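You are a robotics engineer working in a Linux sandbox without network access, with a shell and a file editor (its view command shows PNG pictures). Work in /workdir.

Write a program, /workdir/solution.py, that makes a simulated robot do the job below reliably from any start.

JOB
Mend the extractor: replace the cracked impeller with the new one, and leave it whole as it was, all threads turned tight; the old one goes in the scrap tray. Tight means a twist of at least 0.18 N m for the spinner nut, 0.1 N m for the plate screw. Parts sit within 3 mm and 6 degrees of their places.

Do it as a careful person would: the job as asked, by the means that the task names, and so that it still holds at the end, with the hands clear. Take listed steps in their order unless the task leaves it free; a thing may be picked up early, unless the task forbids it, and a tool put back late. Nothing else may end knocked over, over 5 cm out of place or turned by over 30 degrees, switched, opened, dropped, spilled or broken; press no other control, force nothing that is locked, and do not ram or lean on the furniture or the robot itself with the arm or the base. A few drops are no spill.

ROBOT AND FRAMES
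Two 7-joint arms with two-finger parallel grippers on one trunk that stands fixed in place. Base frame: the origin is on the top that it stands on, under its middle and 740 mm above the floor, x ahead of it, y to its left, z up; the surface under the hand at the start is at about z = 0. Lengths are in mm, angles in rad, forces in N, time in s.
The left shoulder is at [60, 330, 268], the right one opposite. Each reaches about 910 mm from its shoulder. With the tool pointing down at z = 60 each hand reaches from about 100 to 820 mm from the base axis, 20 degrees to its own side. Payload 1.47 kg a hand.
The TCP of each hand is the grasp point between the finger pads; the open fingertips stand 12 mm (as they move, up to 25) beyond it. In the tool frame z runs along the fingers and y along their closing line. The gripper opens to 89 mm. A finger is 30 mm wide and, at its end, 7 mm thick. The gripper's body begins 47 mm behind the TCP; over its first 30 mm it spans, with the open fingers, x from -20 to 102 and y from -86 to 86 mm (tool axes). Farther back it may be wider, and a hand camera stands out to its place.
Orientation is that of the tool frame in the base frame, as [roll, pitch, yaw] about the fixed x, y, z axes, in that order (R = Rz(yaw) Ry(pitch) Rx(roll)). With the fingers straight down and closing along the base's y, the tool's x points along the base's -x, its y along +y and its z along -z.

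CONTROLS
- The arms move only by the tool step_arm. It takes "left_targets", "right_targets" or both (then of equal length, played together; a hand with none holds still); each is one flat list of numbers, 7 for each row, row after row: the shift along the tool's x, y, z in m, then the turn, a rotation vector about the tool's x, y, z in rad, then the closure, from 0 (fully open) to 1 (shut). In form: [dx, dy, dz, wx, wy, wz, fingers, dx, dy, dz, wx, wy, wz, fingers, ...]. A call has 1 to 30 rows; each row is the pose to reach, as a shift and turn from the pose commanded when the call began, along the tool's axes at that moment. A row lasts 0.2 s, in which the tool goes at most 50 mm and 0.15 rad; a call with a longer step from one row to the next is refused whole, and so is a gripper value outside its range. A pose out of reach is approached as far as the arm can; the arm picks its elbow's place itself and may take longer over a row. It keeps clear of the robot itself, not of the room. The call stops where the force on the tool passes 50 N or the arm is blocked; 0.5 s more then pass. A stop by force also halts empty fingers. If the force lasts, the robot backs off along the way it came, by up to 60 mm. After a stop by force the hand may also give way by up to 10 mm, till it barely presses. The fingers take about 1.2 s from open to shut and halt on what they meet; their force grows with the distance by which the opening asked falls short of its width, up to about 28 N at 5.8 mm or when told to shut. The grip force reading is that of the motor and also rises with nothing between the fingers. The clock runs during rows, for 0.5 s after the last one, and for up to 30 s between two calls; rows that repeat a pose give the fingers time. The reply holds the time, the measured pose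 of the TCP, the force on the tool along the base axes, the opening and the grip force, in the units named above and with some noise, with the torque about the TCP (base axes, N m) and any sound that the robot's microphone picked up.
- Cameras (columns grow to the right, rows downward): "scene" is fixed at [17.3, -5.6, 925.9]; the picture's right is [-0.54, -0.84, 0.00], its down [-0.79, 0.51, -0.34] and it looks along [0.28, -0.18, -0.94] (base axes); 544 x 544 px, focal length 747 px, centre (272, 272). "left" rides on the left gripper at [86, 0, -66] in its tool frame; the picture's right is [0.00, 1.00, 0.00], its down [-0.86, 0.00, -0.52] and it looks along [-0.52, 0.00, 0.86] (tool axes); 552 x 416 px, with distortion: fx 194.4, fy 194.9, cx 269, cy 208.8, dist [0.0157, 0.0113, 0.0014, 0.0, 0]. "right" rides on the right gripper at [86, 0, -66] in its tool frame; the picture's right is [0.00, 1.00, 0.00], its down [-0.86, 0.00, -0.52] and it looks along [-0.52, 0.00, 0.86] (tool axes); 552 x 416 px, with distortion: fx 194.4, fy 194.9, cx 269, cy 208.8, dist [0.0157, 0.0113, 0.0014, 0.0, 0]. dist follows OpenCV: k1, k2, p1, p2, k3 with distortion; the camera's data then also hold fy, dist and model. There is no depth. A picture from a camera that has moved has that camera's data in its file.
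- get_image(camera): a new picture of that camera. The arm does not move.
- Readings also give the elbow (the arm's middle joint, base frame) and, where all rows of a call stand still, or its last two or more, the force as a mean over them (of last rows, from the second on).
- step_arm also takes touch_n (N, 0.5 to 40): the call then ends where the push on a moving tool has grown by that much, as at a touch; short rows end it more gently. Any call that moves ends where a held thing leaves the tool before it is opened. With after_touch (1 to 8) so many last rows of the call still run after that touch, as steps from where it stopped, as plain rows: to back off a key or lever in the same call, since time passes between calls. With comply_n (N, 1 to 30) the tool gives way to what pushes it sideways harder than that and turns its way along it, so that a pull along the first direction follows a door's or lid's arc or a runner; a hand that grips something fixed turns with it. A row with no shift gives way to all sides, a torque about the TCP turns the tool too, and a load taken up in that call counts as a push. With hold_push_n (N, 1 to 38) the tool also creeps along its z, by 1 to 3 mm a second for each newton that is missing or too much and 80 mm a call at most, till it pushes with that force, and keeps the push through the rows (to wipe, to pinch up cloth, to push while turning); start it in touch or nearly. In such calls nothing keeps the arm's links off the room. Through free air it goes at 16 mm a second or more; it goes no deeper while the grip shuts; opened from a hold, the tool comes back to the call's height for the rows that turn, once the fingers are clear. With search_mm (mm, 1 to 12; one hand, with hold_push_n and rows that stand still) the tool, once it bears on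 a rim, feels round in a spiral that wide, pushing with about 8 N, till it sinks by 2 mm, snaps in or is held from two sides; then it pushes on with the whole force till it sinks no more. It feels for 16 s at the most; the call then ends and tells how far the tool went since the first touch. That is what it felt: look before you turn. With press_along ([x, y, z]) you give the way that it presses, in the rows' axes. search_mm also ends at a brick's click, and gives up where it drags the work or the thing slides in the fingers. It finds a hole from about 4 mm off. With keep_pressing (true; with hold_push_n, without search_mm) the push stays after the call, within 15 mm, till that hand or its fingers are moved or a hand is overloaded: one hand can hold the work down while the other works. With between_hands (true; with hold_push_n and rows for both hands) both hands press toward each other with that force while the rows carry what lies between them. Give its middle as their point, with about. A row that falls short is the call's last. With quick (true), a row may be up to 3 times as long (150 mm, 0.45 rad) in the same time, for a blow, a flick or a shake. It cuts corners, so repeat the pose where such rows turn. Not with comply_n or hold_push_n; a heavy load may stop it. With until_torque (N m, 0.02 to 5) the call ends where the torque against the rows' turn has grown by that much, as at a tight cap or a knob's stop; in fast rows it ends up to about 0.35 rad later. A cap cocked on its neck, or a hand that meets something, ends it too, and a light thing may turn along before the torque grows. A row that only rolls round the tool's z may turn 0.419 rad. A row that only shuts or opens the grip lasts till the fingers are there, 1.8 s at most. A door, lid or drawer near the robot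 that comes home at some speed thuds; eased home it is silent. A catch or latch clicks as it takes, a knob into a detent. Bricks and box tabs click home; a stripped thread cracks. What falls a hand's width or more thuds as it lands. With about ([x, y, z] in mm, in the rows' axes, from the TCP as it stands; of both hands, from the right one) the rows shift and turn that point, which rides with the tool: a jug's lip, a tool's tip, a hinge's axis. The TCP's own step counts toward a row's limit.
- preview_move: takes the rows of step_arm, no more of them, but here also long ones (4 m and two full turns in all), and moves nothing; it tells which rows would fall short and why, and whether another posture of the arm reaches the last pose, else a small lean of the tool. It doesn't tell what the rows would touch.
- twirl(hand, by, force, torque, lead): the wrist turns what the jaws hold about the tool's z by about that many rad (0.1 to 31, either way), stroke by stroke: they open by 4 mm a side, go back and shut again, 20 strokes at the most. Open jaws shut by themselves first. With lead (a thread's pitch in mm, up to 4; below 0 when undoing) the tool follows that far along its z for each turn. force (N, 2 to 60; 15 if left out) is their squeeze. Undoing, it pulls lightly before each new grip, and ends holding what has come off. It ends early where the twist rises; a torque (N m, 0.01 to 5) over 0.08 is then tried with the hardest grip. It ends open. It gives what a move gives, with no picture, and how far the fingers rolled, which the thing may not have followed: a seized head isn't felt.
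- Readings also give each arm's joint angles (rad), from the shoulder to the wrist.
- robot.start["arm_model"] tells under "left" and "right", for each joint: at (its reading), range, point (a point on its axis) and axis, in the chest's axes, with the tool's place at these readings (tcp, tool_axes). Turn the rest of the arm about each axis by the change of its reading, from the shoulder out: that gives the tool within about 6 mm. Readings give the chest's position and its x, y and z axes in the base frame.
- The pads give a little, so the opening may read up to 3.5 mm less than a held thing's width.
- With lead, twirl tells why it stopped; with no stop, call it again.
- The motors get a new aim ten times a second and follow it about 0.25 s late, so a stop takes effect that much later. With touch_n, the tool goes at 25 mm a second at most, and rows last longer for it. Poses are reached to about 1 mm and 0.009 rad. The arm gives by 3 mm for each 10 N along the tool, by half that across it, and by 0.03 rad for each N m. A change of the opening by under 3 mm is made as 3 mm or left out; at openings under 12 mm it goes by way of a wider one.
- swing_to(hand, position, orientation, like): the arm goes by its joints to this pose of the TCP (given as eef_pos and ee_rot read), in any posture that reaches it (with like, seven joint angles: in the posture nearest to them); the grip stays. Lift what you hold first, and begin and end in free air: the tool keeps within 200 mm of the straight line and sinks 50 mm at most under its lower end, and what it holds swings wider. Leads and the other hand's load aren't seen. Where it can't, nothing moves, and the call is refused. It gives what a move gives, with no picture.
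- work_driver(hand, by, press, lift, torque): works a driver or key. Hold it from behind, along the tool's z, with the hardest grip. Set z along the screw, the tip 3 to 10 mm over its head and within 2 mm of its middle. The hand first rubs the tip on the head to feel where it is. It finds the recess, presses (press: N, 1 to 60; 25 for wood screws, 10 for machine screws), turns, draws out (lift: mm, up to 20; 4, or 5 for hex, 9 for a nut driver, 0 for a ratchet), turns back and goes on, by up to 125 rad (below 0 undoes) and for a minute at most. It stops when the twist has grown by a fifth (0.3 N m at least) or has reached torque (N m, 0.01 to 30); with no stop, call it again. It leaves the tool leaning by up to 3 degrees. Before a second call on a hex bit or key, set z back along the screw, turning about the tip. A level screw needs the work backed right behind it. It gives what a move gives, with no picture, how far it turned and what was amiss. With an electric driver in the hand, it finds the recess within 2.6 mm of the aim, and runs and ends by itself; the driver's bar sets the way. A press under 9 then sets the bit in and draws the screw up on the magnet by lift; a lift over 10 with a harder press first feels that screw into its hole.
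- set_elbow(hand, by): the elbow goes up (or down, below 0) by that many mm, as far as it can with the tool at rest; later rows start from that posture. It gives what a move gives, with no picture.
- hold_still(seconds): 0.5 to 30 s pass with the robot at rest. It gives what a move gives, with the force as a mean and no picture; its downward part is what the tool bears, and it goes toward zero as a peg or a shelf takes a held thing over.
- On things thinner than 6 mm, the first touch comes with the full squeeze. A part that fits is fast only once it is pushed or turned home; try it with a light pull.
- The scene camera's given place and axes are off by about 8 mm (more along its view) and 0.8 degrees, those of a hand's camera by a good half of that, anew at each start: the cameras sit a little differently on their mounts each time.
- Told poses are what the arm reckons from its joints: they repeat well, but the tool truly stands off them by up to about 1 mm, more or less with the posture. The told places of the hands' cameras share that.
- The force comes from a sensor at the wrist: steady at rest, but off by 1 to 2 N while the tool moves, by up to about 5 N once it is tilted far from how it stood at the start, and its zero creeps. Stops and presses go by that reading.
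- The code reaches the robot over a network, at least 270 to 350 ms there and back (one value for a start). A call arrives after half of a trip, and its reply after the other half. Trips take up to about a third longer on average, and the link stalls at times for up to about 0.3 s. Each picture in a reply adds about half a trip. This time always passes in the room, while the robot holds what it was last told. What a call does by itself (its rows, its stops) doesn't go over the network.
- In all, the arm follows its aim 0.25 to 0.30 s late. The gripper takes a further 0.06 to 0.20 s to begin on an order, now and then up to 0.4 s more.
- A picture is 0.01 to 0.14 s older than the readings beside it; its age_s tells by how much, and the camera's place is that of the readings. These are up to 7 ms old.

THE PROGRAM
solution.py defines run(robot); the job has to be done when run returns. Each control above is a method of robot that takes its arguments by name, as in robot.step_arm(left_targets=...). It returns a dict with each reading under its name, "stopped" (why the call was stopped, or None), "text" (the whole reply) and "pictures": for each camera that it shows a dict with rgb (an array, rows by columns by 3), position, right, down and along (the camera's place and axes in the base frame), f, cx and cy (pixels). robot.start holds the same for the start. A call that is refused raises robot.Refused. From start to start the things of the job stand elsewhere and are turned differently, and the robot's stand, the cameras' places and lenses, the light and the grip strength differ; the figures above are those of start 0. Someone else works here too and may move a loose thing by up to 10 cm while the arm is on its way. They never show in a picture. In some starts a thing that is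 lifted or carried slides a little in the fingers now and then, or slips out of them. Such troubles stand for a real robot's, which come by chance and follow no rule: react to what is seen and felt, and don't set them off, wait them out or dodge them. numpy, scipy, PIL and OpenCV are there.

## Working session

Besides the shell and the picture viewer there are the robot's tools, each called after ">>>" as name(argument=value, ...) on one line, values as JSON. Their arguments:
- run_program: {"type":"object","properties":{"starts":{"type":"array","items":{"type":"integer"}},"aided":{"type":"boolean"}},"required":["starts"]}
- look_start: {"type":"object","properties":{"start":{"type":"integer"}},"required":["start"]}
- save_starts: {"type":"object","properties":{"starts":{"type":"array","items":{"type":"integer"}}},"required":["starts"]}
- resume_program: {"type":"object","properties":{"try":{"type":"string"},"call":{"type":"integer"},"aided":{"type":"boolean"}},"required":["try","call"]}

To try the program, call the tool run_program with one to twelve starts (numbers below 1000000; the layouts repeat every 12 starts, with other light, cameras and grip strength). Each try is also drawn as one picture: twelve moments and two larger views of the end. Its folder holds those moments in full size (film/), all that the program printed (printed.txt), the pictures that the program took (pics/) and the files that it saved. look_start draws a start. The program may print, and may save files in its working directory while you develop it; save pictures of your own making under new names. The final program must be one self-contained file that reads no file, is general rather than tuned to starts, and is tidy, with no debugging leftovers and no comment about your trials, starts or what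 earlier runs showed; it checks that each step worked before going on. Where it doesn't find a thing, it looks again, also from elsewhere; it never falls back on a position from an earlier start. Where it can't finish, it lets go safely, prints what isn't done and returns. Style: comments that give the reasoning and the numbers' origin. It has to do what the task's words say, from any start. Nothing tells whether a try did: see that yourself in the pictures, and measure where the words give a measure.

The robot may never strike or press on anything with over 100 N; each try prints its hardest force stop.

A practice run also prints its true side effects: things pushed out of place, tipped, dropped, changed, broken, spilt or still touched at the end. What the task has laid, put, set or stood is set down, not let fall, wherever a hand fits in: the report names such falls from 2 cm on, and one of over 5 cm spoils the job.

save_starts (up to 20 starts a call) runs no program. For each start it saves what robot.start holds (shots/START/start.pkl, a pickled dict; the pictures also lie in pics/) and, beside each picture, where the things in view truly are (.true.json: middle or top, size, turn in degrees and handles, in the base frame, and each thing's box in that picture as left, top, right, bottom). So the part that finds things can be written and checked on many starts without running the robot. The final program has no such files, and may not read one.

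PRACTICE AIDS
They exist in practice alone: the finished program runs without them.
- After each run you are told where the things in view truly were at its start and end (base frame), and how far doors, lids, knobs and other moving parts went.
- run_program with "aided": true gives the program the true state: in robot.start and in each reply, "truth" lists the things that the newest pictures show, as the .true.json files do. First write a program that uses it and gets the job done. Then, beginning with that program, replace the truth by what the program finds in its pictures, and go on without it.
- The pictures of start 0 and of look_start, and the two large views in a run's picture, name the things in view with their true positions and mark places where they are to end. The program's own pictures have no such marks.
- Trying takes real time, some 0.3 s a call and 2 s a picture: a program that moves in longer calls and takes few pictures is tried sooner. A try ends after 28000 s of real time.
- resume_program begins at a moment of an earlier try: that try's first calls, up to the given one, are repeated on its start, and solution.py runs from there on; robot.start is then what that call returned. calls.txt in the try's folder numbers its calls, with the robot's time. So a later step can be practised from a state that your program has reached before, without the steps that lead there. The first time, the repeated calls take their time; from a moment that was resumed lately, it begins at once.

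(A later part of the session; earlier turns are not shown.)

```bash
cd /workdir && cat src/f_hands.py
```

```text
# ---------------------------------------------------------------------------------- handling

CARRY = 78.0  # a load's underside on its way: over the housing's rim and every loose part
AGREE = 0.5   # share of a part's edge points that must agree for it to count as seen
SURE = 0.7    # and for one picture to prove that it has moved: two sides of four fit in a wrong place too
HANDY = 330.0  # from its own base, where a hand has the most room to turn


def best_first(ways):
    """Sorts (merit, ...) tuples and drops the merits."""
    return [way[1:] for way in sorted(ways, key=lambda way: -way[0])]


class Hands:
    """Finding, fetching, carrying and placing the parts, with whichever arm has the room."""

    def __init__(self, robot):
        left, right = self.arms = Arm(robot, "left"), Arm(robot, "right")
        left.other, right.other = right, left
        parts = make_parts()
        self.housing, self.grille, self.plate, self.nut, self.old, self.new, self.tray, self.stand, self.driver = parts
        self.room = Room(self.arms, parts)
        self.closed = self.nut_on = True
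        self.fallen = None  # (arm, part, where it was missed, where it was gripped) until it is found again

    # ------------------------------------------------------------------------------ moving

    def travel(self, arm, goal, opening=None, then=(), alone=True):
        """Takes the hand to goal, if there is a clear way and the poses after it are in reach too."""
        if alone:
            self.retire(arm.other)
        other = arm.other.aim, arm.other.width
        for way in islice(self.room.routes(arm, arm.aim, goal, max(arm.width, opening or 0), other), 8):
            if arm.reaches([*way[1:], *then]):
                arm.opening = arm.opening if opening is None else opening
                # Each corner is held for a row, for the arm follows late and would cut it.
                legs = [[*line(a, b, 25 if arm.load else 40, 0.14), b] for a, b in zip(way, way[1:]) if np.any(a != b)]
                arm.play(sum(legs, []) + [goal])
                return True
        return False

    def retire(self, arm):
        if arm.at_work and not self.travel(arm, arm.rest, alone=False):
            raise Trouble(f"the {arm.name} hand has no way back to its rest")
        arm.unflip()

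    # ------------------------------------------------------------------------------ looking

    def look(self, arm):
        view = arm.look()
        if arm.load:
            view.hide(arm.load, arm.load_pose())
        return view

    def outlooks(self, arm, *spots):
        """Pictures from where the hand is, then of the spots from higher up, other sides and the other hand."""
        yield self.look(arm)
        for arm in [arm] if arm.load else [arm, arm.other]:
            for turn, spot in product((0.7, -0.7, 2.0, -2.0), spots):
                yaw = arm.azimuth(spot) + turn  # the camera looks back, from 190 ahead of the TCP to 280 behind
                goals = [pose(spot[:2] + ahead * heading(yaw), 300, yaw) for ahead in (60, 140, -40, -120)]
                if any(self.room.clearance(arm, goal, OPEN)[0] > 10 and self.travel(arm, goal) for goal in goals):
                    yield self.look(arm)

    def locate(self, arm, part):
        """Measures where the part, or what it sits in, now is; someone may have moved it by 100 mm.

        Returns the last picture.
        """
        if part.pose is None:
            return self.locate(arm, part.host)
        if not part.aside:  # it fell, and lies on something at any slant
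            view = self.look(arm)
            found, share = fit([view], part, part.pose, FALLEN)
            if share > AGREE and np.linalg.norm((found - part.pose)[:3]) < 8:
                part.lie_at(found)
            else:
                self.find_fallen(arm, part, part.pose, part.pose)
            return view
        shape = self.grille if part is self.housing and self.closed else part
        last, views = at_height(part.pose, part.pose[2] + (shape.home if shape is not part else 0)), []
        for view in self.outlooks(arm, last):
            views.append(view)
            guess, _ = search(views, shape, last[2], last, 130 * min(len(views), 4) ** 0.5)
            guess[3] = last[3] + (wrap(guess[3] - last[3], shape.period) if shape.period else 0)
            found, share = max((fit(views, shape, start) for start in (last, guess)), key=lambda result: result[1])
            if share > (AGREE if len(views) > 1 or np.linalg.norm((found - last)[:2]) < 4 else SURE):
                part.pose = at_height(found, part.pose[2])
                return view
        raise Trouble(f"the {part.name} is not to be seen")

    def fastened(self, part):
        return part is self.grille and self.closed or part is self.nut and self.nut_on

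    def fit_fallen(self, views, part, centre, half):
        """The best fit for a part that lies on the table, on the fan, or aslant from the one to the other."""
        guesses = []
        for z in (0, part.home, RIM / 2, SHAFT_TOP, RIM):
            guess, _ = search(views, part, z, centre, half)
            away = heading(np.arctan2(*(guess - self.housing.pose)[1::-1]))
            leans = (0, 0.2, 0.4) if z and part.play[4] else (0,)  # one edge on the rim tips the plate by 0.4 at most
            guesses += [pose(guess, z, guess[3], lean * away) for lean in leans]
        found, _ = max((fit(views, part, guess, FALLEN) for guess in guesses), key=lambda result: result[1])
        return fit(views, part, found, FALLEN)

    def find_fallen(self, arm, part, missed, taken_at):
        """Looks for a part that slipped out on its way, from several sides if need be; it may be back in its place."""
        part.pose = None
        home, way = part.at, missed - taken_at
        if part is self.driver:  # the next grip shows whether it slid back down its bore
            if np.hypot(*(missed - home)[:2]) > 5:
                raise Trouble("the driver has fallen over")
            return
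        part.pose = pose(missed, 0, missed[3])
        spots, views = [missed, taken_at] if np.hypot(*way[:2]) > 100 else [missed], []
        for view in self.outlooks(arm, *spots):
            for other in (self.grille, self.plate, self.nut, self.old, self.new):
                if other.aside and other is not part:
                    view.hide(other, other.pose)
            views.append(view)
            if len(views) <= len(spots):  # it takes two pictures to tell the height
                continue
            found, share = self.fit_fallen(views, part, missed - way / 2, np.abs(way[:2]) / 2 + 90 + 20 * len(views))
            seated, seated_share = fit(views, part, home)
            back = seated_share > max(share - 0.1, AGREE) and np.linalg.norm((seated - home)[:3]) < 4
            if back and (self.fastened(part) or part not in (self.grille, self.nut)):
                part.pose = None
                return
            if share > AGREE:
                found[3] = missed[3] + (wrap(found[3] - missed[3], part.period) if part.period else 0)
                return part.lie_at(found)
        raise Trouble(f"the {part.name} fell and is not to be seen")

    def check_load(self, arm, exact=True):
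        """Measures how the load lies in the fingers, where it may have slid. Only an exact job needs to see it."""
        part, view = arm.load, arm.look()
        grip = pose((0, 0), part.grip_height, -arm.held[3])

        def merit(result):  # of two fits that are about as good, the one that moved less
            moved = compose(result[0], grip) - compose(compose(view.tool, arm.held), grip)
            return result[1] - 0.02 * min(np.linalg.norm(moved[:3]), 6) - np.hypot(*moved[4:])

        # A slide down the fingers looks much like one toward the camera, so it is the last thing tried.
        for slides in ([(0, 0), (-6, 0), (6, 0)], [(x, z) for x in (0, -6, 6) for z in (0, 6, -6, -12, -18)]):
            guesses = [compose(view.tool, arm.held + [x, 0, z, 0, 0, 0]) for x, z in slides]
            found, share = max((fit([view], part, guess, play, 10, about=grip) for guess in guesses
                                for play in (part.play * [1, 1, 1, 1, 0, 0], part.play)), key=merit)
            if share > AGREE:
                break
        if abs(arm.width - part.grip_width) > 4 or exact and share < 0.4:
            raise Trouble(f"the {part.name} is not in the hand as it should be")
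        if share >= 0.4:
            arm.held = compose(inverse(view.tool), found)

    # ------------------------------------------------------------------------------ gripping

    def grips(self, arm, part, at, lean=0.0):
        """Tool poses that grip the part at that pose, the room that each has, and how handy each is."""
        height = part.grip_height + 12 * abs(lean)  # a leaning fingertip dips with its corner
        yaws = arm.unwound(at, at[3] + part.grip_turns)
        tools = np.array([compose(at, pose((0, 0), height, turn, lean * heading(turn))) for turn in yaws - at[3]])
        room = np.min([self.room.clearance(arm, tools + [0, 0, up, 0, 0, 0], part.opening, [at, part.at])
                       for up in (0, 90)], 0)
        strain = 4 * np.abs(yaws - arm.azimuth(at)) + np.abs(arm.radius(at) - HANDY) / 40
        return tools, room, np.minimum(room, 30) - strain

    def choices(self, part, end=None, leans=(0.0, 0.12, 0.22)):
        """Ways (arm, tool pose) to grip the part that will also do at the pose end(arm), the best first.

        Near its own base an arm has room only if the hand leans away from it.
        """
        for lean in leans:
            found = []
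            for arm in self.arms:
                tools, room, merit = self.grips(arm, part, part.at, lean)
                if end:  # a round part may be turned at will on its way
                    _, end_room, end_merit = self.grips(arm, part, end(arm), lean)
                    room = np.minimum(room, end_room if part.period else end_room.max())
                    merit = merit + (end_merit if part.period else end_merit.max())
                found += [(m + 5 * arm.at_work, arm, tool) for m, r, tool in zip(merit, room, tools) if r > 5]
            yield from best_first(found)[:8]

    def fetch(self, part, choices):
        """Grips the part in the first of choices() that can be reached; returns the arm."""
        for _ in range(4):
            before = part.at
            for arm, tool in islice(choices(), 24):
                if self.travel(arm, part.hover(tool), part.opening, [tool]):
                    break
            else:
                raise Trouble(f"no hand can reach the {part.name}")
            grip = compose(inverse(before), tool)
            self.locate(arm, part)
            tool = compose(part.at, grip)
            tool[3] = arm.aim[3] + wrap(tool[3] - arm.aim[3])
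            hover = part.hover(tool)
            if np.linalg.norm(hover[:3] - arm.aim[:3]) > 12 or abs(hover[3] - arm.aim[3]) > 0.15:
                continue  # it isn't where it was: choose and look again
            arm.align(hover)
            if not arm.move(arm.aim + tool - hover, 5, touch_n=3.5):
                arm.grip(0)
                if abs(arm.width - part.grip_width) < 3:
                    at = part.at
                    if part is self.driver or not part.period:  # these count their yaw from the hand's
                        at[3] = tool[3]
                    arm.load, arm.held, arm.taken_at = part, compose(inverse(tool), at), at
                    arm.held[3] = wrap(arm.held[3])
                    return arm
                arm.grip(part.opening)
            arm.move(hover, 10)
        raise Trouble(f"the fingers don't get hold of the {part.name}")

    def lift(self, arm, to=CARRY):
        """Lifts the load, the first 24 mm gently. What is held back is set down again and let go."""
        part, start = arm.load, arm.aim
        if arm.rise(24, 2.5, touch_n=7):
            arm.move(start, 2.5)
            if not part.aside:
                self.closed |= part is self.grille
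                self.nut_on |= part is self.nut
            self.release(arm, 0 if part.aside else None)
            raise Stuck(f"the {part.name} doesn't come free")
        part.pose = None
        arm.rise(max(to - arm.load_pose()[2], 1), 12)

    # ------------------------------------------------------------------------------ placing

    def bring(self, arm, at, height=CARRY):
        """Carries the load to that height over the pose."""
        return self.travel(arm, arm.carrying(at_height(at, height)), then=[arm.carrying(at)])

    def bring_handily(self, arm, at):
        """Carries the load over the pose, with a yaw that suits the arm; returns that pose, or None."""
        if arm.load.period:
            yaws = [arm.unwound(at, at[3] - arm.held[3]) + arm.held[3]]
        else:
            tools, _, merit = self.grips(arm, arm.load, at, -arm.held[4])
            yaws = tools[np.argsort(-merit)[:5], 3]
        return next((goal for goal in (pose(at, at[2], yaw) for yaw in yaws) if self.bring(arm, goal)), None)

    def over(self, arm, at, height):
        """Whether the load hangs at that height over the pose, which a new look may have moved."""
        return np.linalg.norm(arm.load_pose()[:3] - [at[0], at[1], height]) < 12

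    def lower(self, arm, at, force=3.0, step=4.0):
        """Lowers the load till it bears on something; returns how far it then is over that pose."""
        arm.rise(at[2] - 4 - arm.load_pose()[2], step, touch_n=force)
        return arm.load_pose()[2] - at[2]

    def wiggle(self, arm, radius, twist=0.0, force=3.0):
        """Presses lightly and goes once round a small circle, so that the load finds its way in."""
        angles = np.linspace(0, 2 * np.pi, 17)
        steps = np.zeros((17, 6))
        steps[:, :2], steps[:, 3] = heading(angles).T, twist * np.sin(3 * angles)
        circle = arm.carrying(compose(arm.aim, arm.held) + radius * steps)
        arm.play(polyline([arm.aim, *circle, arm.aim], turn=0.14), hold_push_n=force)

    def seat(self, arm, at, above, slack=2.5, twist=0.0):
        """Lowers the load from that height into a close fit; where it hangs on the rim, it is wiggled in."""
        arm.align(arm.carrying(at_height(at, above)))
        for radius in (1.0, 1.5, 2.2, 3.0):
            if self.lower(arm, at) < slack:
                return
            self.wiggle(arm, radius, twist)
        if self.lower(arm, at) > slack:
            raise Trouble(f"the {arm.load.name} doesn't go into its place")

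    def release(self, arm, loose_at=None):
        """Lets go; a part that isn't in its place keeps its pose, at the height loose_at."""
        part, at = arm.load, arm.load_pose()
        part.pose = None if loose_at is None else pose(at, loose_at, at[3])
        arm.load = None
        arm.grip(part.opening)
        arm.rise(HOVER, 15)

    def can_park(self, arm, part):
        """Whether the arm has some choice of spots for the part."""
        return len(list(islice(self.room.free_spots(arm, part, arm.rest, -part.grip_turns[0]), 6))) == 6

    def park(self, arm, near=None):
        """Sets the load down on a free spot of the table."""
        part = arm.load
        for at in islice(self.room.free_spots(arm, part, arm.aim if near is None else near, arm.held[3]), 0, 60, 4):
            if self.room.table_room(at[None]) and self.bring(arm, at):
                self.check_load(arm, exact=False)
                arm.move(arm.carrying(at_height(at, 50)), 15)
                if self.lower(arm, at) < SCREW_HANG + 3:
                    return self.release(arm, 0)
                arm.move(arm.carrying(at_height(at, CARRY)), 15)
                self.room.table &= np.linalg.norm(MAP - at[:3], axis=-1) > part.half[0]  # something lies there
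        raise Trouble(f"there is no free spot for the {part.name}")
```

```bash
cd /workdir && cat src/e_arm.py src/c_parts.py src/a_geo.py
```

```text
# ---------------------------------------------------------------------------------- the arms

REST_JOINTS = [0.0, -0.6, 0.0, 1.87, 0.0, 1.87, -0.45]  # of either arm at its rest, elbow up


class Arm:
    """One arm: turns absolute poses into the relative rows of step_arm and keeps the readings.

    aim is the pose last commanded; load is the part in the fingers, held its pose in the hand, and
    taken_at where it was gripped.
    """

    def __init__(self, robot, name):
        self.robot, self.name, self.reply = robot, name, robot.start
        model = robot.start["arm_model"][name]
        self.shoulder = np.add(robot.start["chest position"], model["point"][0])
        self.side = np.sign(self.shoulder[1])
        self.rest = pose((310, 330 * self.side), 470, -0.45 * self.side)  # the other wrist passes under it
        # Which way round the wrist is wound shows only in the last joint's reading.
        wound = self.azimuth(self.read("eef_pos")) - model["axis"][0][2] * self.read("joint angles")[6]
        self.aim = pose((0, 0), 0, wound)
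        self.aim = self.pose
        self.opening = OPEN
        self.mount, self.idle = np.zeros(6), 0.0
        self.load = self.held = self.taken_at = self.other = None

    def read(self, key):
        return np.array(self.reply[f"{self.name}_{key}"], float)

    @property
    def pose(self):
        axes = Rotation.from_euler("xyz", self.read("ee_rot")).as_matrix() @ FLIP
        return pose_of(self.read("eef_pos"), axes, self.aim[3])

    @property
    def width(self):
        return float(self.read("grip_width"))

    @property
    def push(self):
        """The force with which the tool bears down; below 0 it pulls."""
        return float(self.read("ft_force")[2])

    @property
    def at_work(self):
        return np.linalg.norm(self.aim[:3] - self.rest[:3]) > 10

    def azimuth(self, point):
        return np.arctan2(point[1] - self.shoulder[1], point[0] - self.shoulder[0])

    def radius(self, point):
        return np.hypot(point[0] - self.shoulder[0], point[1] - self.shoulder[1])

    def unwound(self, point, yaw):
        """Of the yaws a full turn apart, the one that twists the wrist least at that point."""
        return self.azimuth(point) + wrap(yaw - self.azimuth(point))

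    def carrying(self, poses):
        """The tool poses that put the load at these poses."""
        grip = inverse(self.held)
        return np.reshape([compose(p, grip) for p in np.atleast_2d(poses)], np.shape(poses))

    def load_pose(self):
        return compose(self.pose, self.held)

    @property
    def load_yaw(self):
        return compose(self.aim, self.held)[3]

    def rows(self, poses):
        start = frame(self.aim) @ FLIP
        shifts = (poses[:, :3] - self.aim[:3]) @ start / 1000
        turns = Rotation.from_matrix(start.T @ frame(poses) @ FLIP).as_rotvec()
        # A rotation vector flips at half a turn; the rows must run on through it.
        flipped = turns[:, 2] * (poses[:, 3] - self.aim[3]) > 1
        turns[flipped] *= 1 - 2 * np.pi / np.linalg.norm(turns[flipped], axis=1, keepdims=True)
        return {self.name + "_targets": np.c_[shifts, turns, np.full(len(poses), 1 - self.opening / OPEN)].ravel().tolist()}

    def reaches(self, way):
        """Whether the arm can go from its aim along these corners."""
        for count in (30, 12):
            poses = polyline([self.aim, *way], 40, 0.5)
            poses = poses[np.unique(np.linspace(0, len(poses) - 1, count).round().astype(int))]
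            try:
                return "would fall short" not in self.robot.preview_move(**self.rows(poses))["text"]
            except self.robot.Refused:
                pass
        return False

    def play(self, poses, **options):
        """Goes through the poses; tells whether a touch or twist that was asked for ended it."""
        poses = np.array(poses, ndmin=2)
        for batch in np.array_split(poses, np.ceil(len(poses) / 30)):
            path = [self.aim, *batch]
            if "hold_push_n" in options:
                options["press_along"] = (-frame(self.aim)[2] @ FLIP).tolist()
            self.reply = self.robot.step_arm(**self.rows(batch), **options)
            stopped, self.aim = self.reply["stopped"], batch[-1].copy()
            if stopped or "out of reach" in self.reply["text"]:
                # After a touch the commanded pose lies on the path; after other stops it is the measured one.
                path = polyline(path, 0.5)
                off = path - self.pose
                self.aim = path[np.argmin(np.linalg.norm(off[:, :3], axis=1) + 20 * np.abs(wrap(off[:, 3])))]
                if not stopped or "row's line" not in stopped:
                    self.aim = self.pose
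                if not stopped or "asked" not in stopped:
                    raise Trouble(f"{self.name} hand: {stopped or 'a pose was out of reach'}")
                return True
            if "hold_push_n" in options:  # the push stays, and the arm gives by 0.3 mm for each N
                poses[:, 2] += self.pose[2] - 0.3 * self.push - self.aim[2]
                self.aim = batch[-1].copy()
            elif np.linalg.norm(self.read("ft_force")) < 2:
                self.aim += 0.25 * (self.pose - self.aim)  # wears off what earlier stops left unknown
        return False

    def move(self, goal, step=30.0, **options):
        return self.play(line(self.aim, goal, step), **options)

    def rise(self, by, step=20.0, **options):
        return self.move(at_height(self.aim, self.aim[2] + by), step, **options)

    def wait(self, rows=3, **options):
        self.play([self.aim] * rows, **options)

    def align(self, goal):
        """Comes down to a pose in free air, and once more where the joints' play left the load off it."""
        point, aim = (0, 0, 0) if self.load is None else self.held[:3], goal
        for _ in range(3):
            self.play([*line(self.aim, at_height(aim, aim[2] + 3), 15), aim, aim])
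            miss = place(goal, point) - place(self.pose, point)
            if np.hypot(*miss[:2]) < 0.5:
                break
            aim = self.aim + 0.8 * np.r_[miss, goal[3] - self.pose[3], 0, 0]

    def grip(self, opening):
        if opening != self.opening:
            self.opening = opening
            self.play(self.aim)

    def roll(self, yaw, step, climb=0.0, rest=1, **options):
        """Turns the load to this yaw about the vertical through it, step rad a row at most, and rests for some rows.

        Nothing else changes on the way, or until_torque would take a side load for a twist.
        """
        start = compose(self.aim, self.held)
        axis = pose(start, start[2], 0)
        tool = compose(inverse(axis), self.aim)
        rows = [compose(turn, tool) for turn in line(axis, pose(axis, axis[2] + climb, yaw - start[3]), turn=step)]
        try:
            return self.play(rows + rows[-1:] * rest, **options)
        except self.robot.Refused:  # only a tool that rolls about its own z may take steps over 0.15 rad
            if step <= 0.14:
                raise
            return self.roll(yaw, 0.14, climb, rest, **options)

    def unflip(self):
        """Where the shoulder has turned over on a far move, which costs much of its reach, swings it back."""
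        if abs(self.read("joint angles")[2]) > QUARTER:
            with suppress(self.robot.Refused):
                self.reply = self.robot.swing_to(hand=self.name, position=self.read("eef_pos").tolist(),
                                                 orientation=self.read("ee_rot").tolist(), like=REST_JOINTS)
                self.aim = self.pose

    def look(self):
        return View(self.robot.get_image(camera=self.name)["pictures"][self.name], self.pose, self.width, self.mount)

    @property
    def twist(self):
        """The torque on the tool about the vertical since the last tare."""
        return self.read("moment")[2] - self.idle

    def tare(self):
        self.idle += self.twist
# Measures of the extractor and its driver, taken from close pictures and by touch.
PLATE_TOP, SHAFT_TOP, RIM, SPOUT_TOP, POST_TOP, TRAY_FLOOR = 56.0, 54.0, 62.0, 52.0, 85.0, 4.0
SPOUT = (22.0, 97.0, 35.0, 17.0, SPOUT_TOP)  # on the housing's +y side
SCREWS = ((61.2, 0.0), (-61.2, 0.0))
SCREW_IN, SCREW_OUT = 57.0, 63.0  # height of the driver's tip in a screw that is tight or free
SCREW_RECESS, SCREW_PITCH = 3.0, 1.0
SCREW_HANG = 10.0  # how far a free screw hangs below the plate
SCREW_TURNS = 6.55  # the thread's six turns, and half a turn to be sure
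NUT_PITCH, NUT_TURNS = 1.25, 6.4
BORE = (-33.0, 27.5)  # the driver's place in its stand


def make_parts():
    louvres = [Edge(square(half, 15.8), "white", 6.0) for half in (63.05, 51.7, 40.3, 29.1)]
    # The driver's edges are those of its red cap and collar, on the flat (+x) that faces the camera.
    handle = [Edge(mirrored([(15.6, y, 189.4) for y in (5.5, 7, 8.5)], (1, 0, 0)), "red"),
              Edge(mirrored([(10.3, y, 125.2) for y in (1, 3, 5)], (-1, 0, 0)), "red"),
              Edge(mirrored([(9.0, y, 103.0) for y in (1, 2.5, 4)], (1, 0, 0)), "red"),
              Edge(mirrored([(x, 14.8, 197.0) for x in (2, 5, 8)], (0, 1, 0)), "red"),
              Edge(mirrored([(3.0, 11.9, z) for z in (108, 112)], (0, 1, 0)), "red")]
    rings = [[Edge(ring(39.75, 34), channel, 8.5, foot=ring(39.75, 32.7))] for channel in ("white", "green")]
    parts = housing, grille, plate, nut, old, new, _, stand, driver = [
        Part("housing", 80, RIM, QUARTER, [Edge(square(78, 59.7, 20), "white", 4.0)], extra=[SPOUT]),
        Part("grille", 80, 32, QUARTER, louvres + [Edge(square(21, 31, 6), "white")], (43, 42, 62), 57.7),
        Part("plate", 75.5, 15, QUARTER, [Edge(square(75.5, 2.7, 20), "blue", foot=square(75.5, 0, 20))],
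             (20.5, 82, OPEN), 52.0),
        Part("nut", 14, 20, 0, [Edge(ring(11.8, 15.5), "red", foot=ring(13.3, 0))], (30, 27.6, 44), 42.0),
        Part("old impeller", 44, 34, 0, rings[0], (38, 23.3, 38), 12.0),
        Part("new impeller", 44, 34, 0, rings[1], (38, 23.3, 38), 12.0),
        Part("tray", (75, 65), 30, np.pi, [Edge(square((75, 65), 30), "red", foot=square((72, 62), 0))]),
        Part("stand", (55, 47.5), 32, np.pi, [Edge(square((55, 47.5), 12), "wood", foot=square((55, 47.5), 0))],
             extra=[(*BORE, 18, 18, POST_TOP)]),
        Part("driver", 17, 205, QUARTER, handle, (172, 31.7, 55), 12.0),
    ]
    for part in (grille, plate, nut, old, new):
        part.host = housing
    driver.host, driver.seat[:2] = stand, BORE
    plate.grip_turns += QUARTER / 2  # on the diagonal, clear of its bars and screws, with both screws in view
    old.play = new.play = np.array([4, 1, 2, 0, 0.03, 0.003])
    nut.play = np.array([4, 1, 0.5, 0, 0, 0])  # too small for a picture to tell its lean
    return parts


# Marks that are measured from close up: the end of the driver's shaft, a screw's head, the stand's bore.
TIP = [Edge(mirrored([(0.3, y, 0) for y in (0.2, 0.5, 0.8, 1.1)], (1, 0, 0)), "dark"),
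       Edge(mirrored([(0, 2.7, z) for z in (6, 7.5, 9, 10.5)], (0, 1, 0)), "dark")]
SCREW_HEAD = Part("screw", 4.7, 3, 0, [Edge(ring(4.7, 2, count=16), "steel")])
BORE_MOUTH = Part("bore", 3.1, 0, 0, [Edge(ring(3.1, 0, count=16), "dark")])


"""Mends the extractor fan: grille, plate screws, plate, spinner nut and cracked impeller come
off, the new impeller goes on, and everything goes back in the reverse order.

Lengths are in mm, angles in rad, forces in N, torques in N m.
A tool pose is [x, y, z, yaw, lean x, lean y]: the fingers point down, the hand's camera stands
toward the azimuth yaw, and the wrist is then tipped toward (lean x, lean y) by that vector's
length. A thing's pose is [x, y, z, yaw] of the middle of its underside.
"""
from contextlib import suppress
from itertools import islice, product

import cv2
import numpy as np
from scipy import ndimage
from scipy.optimize import least_squares
from scipy.spatial import cKDTree
from scipy.spatial.distance import cdist
from scipy.spatial.transform import Rotation

QUARTER = np.pi / 2
OPEN = 89.0
FLIP = np.diag([1.0, -1.0, -1.0])  # from a pose's axes (z up) to the tool's (z along the fingers)


class Trouble(Exception):
    """A step did not work."""


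class Stuck(Trouble):
    """A part that should be free is held fast."""


# ---------------------------------------------------------------------------------- geometry

def wrap(angle, period=2 * np.pi):
    return (angle + period / 2) % period - period / 2


def heading(angle):
    return np.array([np.cos(angle), np.sin(angle)])


def pose(xy, z, yaw, lean=(0.0, 0.0)):
    return np.array([xy[0], xy[1], z, yaw, lean[0], lean[1]], float)


def at_height(p, z):
    p = np.array(p, float)
    p[..., 2] = z
    return p


def tipping(lean):
    """Rotations that tip the vertical toward each lean vector."""
    flat = np.reshape(lean, (-1, 2))
    turns = Rotation.from_rotvec(np.c_[-flat[:, 1], flat[:, 0], np.zeros(len(flat))])
    return turns.as_matrix().reshape(np.shape(lean)[:-1] + (3, 3))


def frame(p):
    """The axes of one pose or many, as columns, with z up."""
    c, s = np.cos(p[..., 3]), np.sin(p[..., 3])
    o = np.zeros_like(c)
    return tipping(p[..., 4:6]) @ np.stack([c, -s, o, s, c, o, o, o, o + 1], -1).reshape(c.shape + (3, 3))


def pose_of(position, axes, near_yaw):
    """The pose with these axes; of the yaws a full turn apart, the one nearest near_yaw."""
    lean = axes[:2, 2] / np.sinc(np.arccos(np.clip(axes[2, 2], -1, 1)) / np.pi)
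    x = tipping(lean).T @ axes[:, 0]
    return pose(position, position[2], near_yaw + wrap(np.arctan2(x[1], x[0]) - near_yaw), lean)


def place(p, points):
    """Points given in the axes of pose p, in the base frame."""
    return p[:3] + np.asarray(points, float) @ frame(p).T


def compose(a, b):
    """Pose b, given in the axes of pose a, in the base frame."""
    return pose_of(place(a, b[:3]), frame(a) @ frame(b), a[3] + b[3])


def inverse(p):
    return pose_of(-p[:3] @ frame(p), frame(p).T, -p[3])


def line(a, b, step=30.0, turn=0.13):
    """Poses from a (left out) to b, at most step mm and turn rad apart."""
    d = b - a
    n = max(1, np.linalg.norm(d[:3]) / step, np.linalg.norm(d[3:]) / turn)
    n = int(np.ceil(n - 1e-9))
    return a + d * np.arange(1, n + 1)[:, None] / n


def polyline(points, step=30.0, turn=0.13):
    return np.vstack([line(a, b, step, turn) for a, b in zip(points[:-1], points[1:])])
```

```bash
cd /workdir && cat src/b_see.py
```

```text
# ---------------------------------------------------------------------------------- the parts

HOVER = 66.0  # over a grip: the fingertips then clear even the driver's cap
LOW = 6.0     # a part that seems lower than this lies flat on the table or in the tray


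class Edge:
    """Points on a visible edge of a part, with their outward normals, in the part's axes.

    With a width it is a bright strip of that width, else a step down in the colour channel.
    Where the camera stands outside a side wall, the outline runs along the wall's foot instead.
    """

    def __init__(self, outline, channel, width=0.0, foot=None):
        self.points, self.normals = outline
        self.channel, self.width = channel, width
        self.foot = None if foot is None else foot[0]


def square(half, z, count=12):
    t, one = np.linspace(-0.85, 0.85, count), np.ones(count)
    unit = np.vstack([np.c_[one, t], np.c_[t, one], np.c_[-one, t], np.c_[t, -one]])
    return np.c_[unit * half, np.full(4 * count, z)], np.c_[np.trunc(unit), np.zeros(4 * count)]


def ring(radius, z, centre=(0.0, 0.0), count=36):
    normals = np.c_[heading(np.arange(count) * 2 * np.pi / count).T, np.zeros(count)]
    return normals * radius + [centre[0], centre[1], z], normals


def mirrored(points, normal):
    """These points and their mirror images across the x axis, all with one normal."""
    points, normals = np.array(points, float), np.tile(np.array(normal, float), (len(points), 1))
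    return np.vstack([points, points * [1, -1, 1]]), np.vstack([normals, normals * [1, -1, 1]])


class Part:
    """A thing's shape and, once it is known, its pose.

    half, height: the box around it, with more boxes (x, y, half x, half y, top) in extra;
    period: the turn after which its edges look the same (0: round);
    grip: height of the TCP over its underside, the part's width there, and the opening to come in
    with; home: the height of its underside in the fan.
    """

    def __init__(self, name, half, height, period, edges, grip=(0, 0, 0), home=0.0, extra=()):
        self.name, self.half, self.height = name, np.broadcast_to(half, 2), height
        self.period, self.edges, self.home = period, edges, home
        self.grip_height, self.grip_width, self.opening = grip
        self.grip_turns = np.arange(0, 6.28, period or np.pi / 8)  # the hand's yaws, from the part's
        self.boxes = [(0, 0, *self.half, height), *extra]
        outline = square(self.half, 0, 8)[0] if period else ring(self.half[0], 0, count=12)[0]
        corners = [(x, y, 0) for x in (-self.half[0], self.half[0]) for y in (-self.half[1], self.half[1])]
        self.outline = np.vstack([outline, corners]) if period else outline
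        self.play = np.array([5, 1, 3, 0.02, 0.06, 0.005])  # how far it may lie off in the fingers
        self.pose = None  # set only while it lies loose, out of its place in its host
        self.host, self.seat = None, pose((0, 0), home, 0)

    @property
    def at(self):
        if self.pose is not None:
            return self.pose.copy()
        return None if self.host is None or self.host.pose is None else compose(self.host.pose, self.seat)

    @property
    def aside(self):
        return self.pose is not None and self.pose[2] < LOW

    def lie_at(self, found):
        self.pose = pose(found, 0, found[3]) if found[2] < LOW else found

    def hover(self, tool):
        """A tool pose that grips it, drawn back along its axis."""
        return tool + np.r_[HOVER * frame(self.at)[:, 2], 0, 0, 0]


# ---------------------------------------------------------------------------------- pictures

# Mixes of red, green and blue in which each part stands out from the table and its neighbours.
CHANNELS = {"white": (0.1, 0.4, 0.5), "dark": (-0.4, -0.4, -0.2), "red": (1.0, -1.0, 0.0),
            "green": (-0.6, 1.0, 0.0), "blue": (-1.0, 0.2, 0.8), "wood": (0.25, 0.75, -1.0),
            "steel": (1.0, 0.0, 0.0)}


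def finger_reach(width):
    """How far the fingertips stand beyond the TCP: they swing on 52 mm links."""
    return np.sqrt(52.0 ** 2 - ((width - 20) / 2) ** 2) - 26.75


class View:
    """One picture of a hand camera. mount is that camera's shared, calibrated mounting error."""

    def __init__(self, picture, tool, width, mount):
        self.rgb = picture["rgb"].astype(np.float32)
        self.told_origin = np.array(picture["position"], float)
        self.told_axes = np.array([picture["right"], picture["down"], picture["along"]], float).T
        self.focal = np.array([picture["f"], picture.get("fy", picture["f"])])
        self.centre = np.array([picture["cx"], picture["cy"]])
        self.dist = np.array(picture.get("dist", np.zeros(5)), float)
        self.tool, self.mount, self.planes = tool, mount, {}

        # The fingers, their links and the gripper's body (from 27 mm behind the TCP) hide the rest.
        clear = np.ones(self.rgb.shape[:2], np.uint8)
        inner, tip = width / 2 - 1, -finger_reach(width) - 1
        for side in (-1, 1):
            for outline in (((inner, tip), (inner + 9, tip), (inner, 25), (inner + 17, 25)),
                            ((inner, 8), (inner + 26, 8), (inner - 8, 45), (inner + 50, 45))):
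                corners = [(x, side * y, z) for x in (-17, 17) for y, z in outline]
                pixels = self.project(place(tool, corners), np.zeros(6))
                cv2.fillConvexPoly(clear, cv2.convexHull(pixels.astype(np.int32)), 0)
        clear[int(self.project(place(tool, (0, 0, 38)), np.zeros(6))[1]):] = 0
        self.clear = cv2.erode(clear, np.ones((11, 11), np.uint8), borderValue=0)

    def hide(self, part, at):
        """Leaves out the part at that pose, and what lies behind it."""
        points = place(at, np.vstack([part.outline, part.outline + [0, 0, part.height]]))
        hull = cv2.convexHull(self.project(points).astype(np.int32))
        cv2.fillConvexPoly(self.clear, hull, 0)
        cv2.polylines(self.clear, [hull], True, 0, 11)

    def camera(self, mount=None):
        mount = self.mount if mount is None else mount
        return (self.told_origin + self.told_axes @ mount[:3],
                self.told_axes @ Rotation.from_rotvec(mount[3:]).as_matrix())

    def project(self, points, mount=None):
        origin, axes = self.camera(mount)
        c = (np.asarray(points) - origin) @ axes
        depth = np.maximum(c[..., 2], 0.3 * np.abs(c[..., :2]).max(-1) + 1e-6)  # keeps what is behind outside
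        x, y = c[..., 0] / depth, c[..., 1] / depth
        k1, k2, p1, p2, k3 = self.dist
        r2 = x * x + y * y
        gain = 1 + r2 * (k1 + r2 * (k2 + r2 * k3))
        return self.centre + self.focal * np.stack([x * gain + 2 * p1 * x * y + p2 * (r2 + 2 * x * x),
                                                    y * gain + 2 * p2 * x * y + p1 * (r2 + 2 * y * y)], -1)

    def plane(self, channel):
        if channel not in self.planes:
            self.planes[channel] = self.rgb @ np.float32(CHANNELS[channel])
        return self.planes[channel]

    def sample(self, image, pixels):
        pixels = np.asarray(pixels, np.float32)
        flat = pixels.reshape(-1, pixels.shape[-2], 2)
        return cv2.remap(image, flat, None, cv2.INTER_LINEAR).reshape(pixels.shape[:-1] + image.shape[2:])

    def sees(self, pixels):
        return self.sample(self.clear, pixels) > 0

    def trace(self, edge, points, normals, reach):
        """Seeks the edge within reach pixels across each expected point.

        Returns the pixels found, the directions sought in, which were in view and which showed it.
        """
        pixels = self.project(points)
        along = self.project(points + np.cross(normals, [0, 0, 1])) - pixels
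        along /= np.linalg.norm(along, axis=1, keepdims=True) + 1e-9
        across = along[:, ::-1] * [1, -1]
        scale = np.sum((self.project(points + normals) - pixels) * across, 1)
        across *= np.sign(scale)[:, None]
        steps = np.arange(-reach, reach + 0.1, 0.25)

        def drop(offset):
            def profile(shift):
                spots = pixels[:, None] + (steps + (offset + shift)[:, None])[..., None] * across[:, None]
                return sum(self.sample(self.plane(edge.channel), spots + a * along[:, None]) for a in (-1.5, 0, 1.5))
            return (profile(-0.75) - profile(0.75)) / 3

        half = edge.width * np.abs(scale) / 2
        strength = np.maximum(drop(half), 0)
        if edge.width:
            strength = np.sqrt(strength * np.maximum(-drop(-half), 0))
        strength = ndimage.gaussian_filter1d(strength, 2, axis=1, mode="nearest")
        best = strength.argmax(1)
        inside = np.clip(best, 1, len(steps) - 2)
        before, peak, after = (strength[np.arange(len(points)), inside + k] for k in (-1, 0, 1))
        fine = np.clip((before - after) / (2 * (before - 2 * peak + after) - 1e-6), -1, 1)
        found = pixels + (steps[inside] + 0.25 * fine)[:, None] * across
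        visible = self.sees(pixels)
        return found, across, visible, visible & (best == inside) & (peak > 5)  # 5: above the grain


def grid(centre, half, cell, z):
    """A level grid of points; rows run along y, columns along x."""
    half = np.broadcast_to(half, 2)
    x, y = (centre[k] + cell * np.arange(-(half[k] // cell), half[k] // cell + 1) for k in (0, 1))
    return np.stack(np.broadcast_arrays(x[None], y[:, None], float(z)), -1)


def stencil(edge_list, yaw, cell):
    """What the edges look like from straight above: +1 on their bright side, -1 on the dark one."""
    band = 2.5 * cell
    size = int((max(np.linalg.norm(e.points[:, :2], axis=1).max() + e.width for e in edge_list) + band) / cell) + 1
    spots = grid((0, 0), size * cell, cell, 0) @ frame(pose((0, 0), 0, yaw))
    image = np.zeros(spots.shape[:2], np.float32)
    for edge in edge_list:
        apart, nearest = cKDTree(edge.points[:, :2]).query(spots[..., :2])
        out = np.sum((spots - edge.points[nearest]) * edge.normals[nearest], -1)
        if edge.width:
            out = np.abs(out) - edge.width / 2
        spacing = np.linalg.norm(edge.points[1] - edge.points[0])
        near = (np.abs(out) < band) & (apart < band + edge.width / 2 + spacing / 2)
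        image[near] = np.clip(-2 * out[near] / cell, -1, 1)
    used = image != 0
    image[used] -= image[used].mean()
    return image / np.linalg.norm(image), used.astype(np.float32)


def search(views, part, z, centre, half):
    """The best match for a part that stands at height z, within half of centre: (pose, score).

    Each picture is laid flat at the height of the part's first edge and correlated with the
    stencil. Only a real part lies at the same place in all of them; the leaflet's prints do not.
    """
    level = part.edges[0].points[0, 2]
    edge_list = [e for e in part.edges if abs(e.points[0, 2] - level) < 3]
    cell = float(np.clip(part.half[0] / 18, 1, 2.5 if len(edge_list) > 1 or part.edges[0].width else 4))
    spots = grid(centre, np.add(half, 1.5 * part.half[0]), cell, z + level)
    yaws = np.arange(0, part.period, 0.06) if part.period else [0.0]
    stencils = [stencil(edge_list, yaw, cell) for yaw in yaws]
    used = np.max([u for _, u in stencils], 0)
    scores, turns = [], []
    for view in views:
        pixels = view.project(spots)
        seen = view.sees(pixels)
        flat = view.sample(view.plane(edge_list[0].channel), pixels)
        flat = np.where(seen, flat - np.median(flat[seen]) if seen.any() else 0, 0).astype(np.float32)
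        mean, power = (cv2.filter2D(f, -1, used / used.sum()) for f in (flat, flat * flat))
        spread = np.sqrt(np.maximum(power - mean * mean, 0) + 10 ** 2)  # 10: less is no contrast
        match = np.array([cv2.filter2D(flat, -1, s) / np.sqrt(u.sum()) for s, u in stencils]) / spread
        scores.append(match.max(0))
        turns.append(match.argmax(0))
    # Uncalibrated cameras are off by up to 12 mm each.
    slack = np.ones((2 * int(12 / cell) + 1,) * 2, np.uint8)
    scores = np.array(scores) * np.all(np.abs(spots[..., :2] - centre[:2]) <= half, -1)
    votes = sum(cv2.dilate(np.maximum(s, 0) ** 3, slack) for s in scores)
    scores *= cv2.dilate(np.uint8(votes >= votes.max()), slack)
    k, row, column = np.unravel_index(scores.argmax(), scores.shape)
    return pose(spots[row, column], z, yaws[turns[k][row, column]]), float(scores[k, row, column])


# How far each of a pose's six numbers may be off before a fit (0: it is taken as known).
STANDING = np.array([20, 20, 0, 0.3, 0, 0])
ANY_HEIGHT = np.array([20, 20, 20, 0.3, 0, 0])
FALLEN = np.array([20, 20, 10, 0.3, 0.03, 0.03])
MOUNTING = np.array([5, 5, 5, 0.01, 0.01, 0.01])  # as far as the cameras are said to be off


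def fit(views, part, guess, doubt=STANDING, reach=6.0, seems_at=None, about=np.zeros(6)):
    """Fits the part's edges to the pictures: (pose, share of the points in view that agree).

    doubt is given for the pose about in the part's axes, reach in pixels. Given the pose at which the
    part seems to be in each picture, the mounting error of their camera is fitted too, and stored.
    """
    calibrate = seems_at is not None
    doubt = np.r_[doubt * [1, 1, 1, part.period > 0, 1, 1], MOUNTING * calibrate]
    free = doubt > 0
    now = np.r_[np.zeros(6), views[0].mount]
    pivot, back = compose(guess, about), inverse(about)
    axes = frame(pivot)
    least = 0.3 * sum(len(edge.points) for edge in part.edges)  # a few points prove nothing

    def misses(values):
        trial = now.copy()
        trial[free] = values
        return np.concatenate([
            np.sum((view.project(pivot[:3] + place(trial, points) @ axes.T, trial[6:] if calibrate else None)
                    - found) * across, 1) for view, points, found, across in matches])

    for pixels in (reach, max(0.6 * reach, 3), 3, 2.5):
        matches, in_view = [], 0
        for view, at in zip(views, seems_at or [compose(compose(pivot, now[:6]), back)] * len(views)):
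            eye = (view.camera()[0] - at[:3]) @ frame(at)
            rows = []
            for edge in part.edges:
                points = edge.points
                if edge.foot is not None:
                    outside = np.sum((eye - points) * edge.normals, 1) > 0
                    points = np.where(outside[:, None], edge.foot, points)
                found, across, visible, good = view.trace(edge, place(at, points), edge.normals @ frame(at).T, pixels)
                rows.append((place(back, points[good]), found[good], across[good]))
                in_view += visible.sum()
            matches.append((view, *map(np.vstack, zip(*rows))))
        if sum(len(m[1]) for m in matches) < 8:
            return guess.copy(), 0.0
        soft = 4.0 if seems_at else pixels / 6  # misses beyond this many pixels count ever less
        now[free] = least_squares(lambda v: np.r_[soft * np.arcsinh(misses(v) / soft), v / doubt[free]],
                                  now[free], x_scale=doubt[free], max_nfev=15).x
        seems_at = None
        if calibrate:
            views[0].mount[:] = now[6:]
    agreeing = np.sum(np.abs(misses(now[free])) < 1.2)
    return compose(compose(pivot, now[:6]), back), float(agreeing / max(in_view, least))


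def seeming_pose(view, part, near, half):
    """Where a camera that isn't calibrated shows the part, at whatever height: (pose, share)."""
    guess, _ = max((search([view], part, near[2] + up, near, half) for up in (-10, -5, 0, 5, 10)), key=lambda s: s[1])
    guess[3] = near[3] + wrap(guess[3] - near[3], part.period)
    return fit([view], part, guess, ANY_HEIGHT, 4)
```

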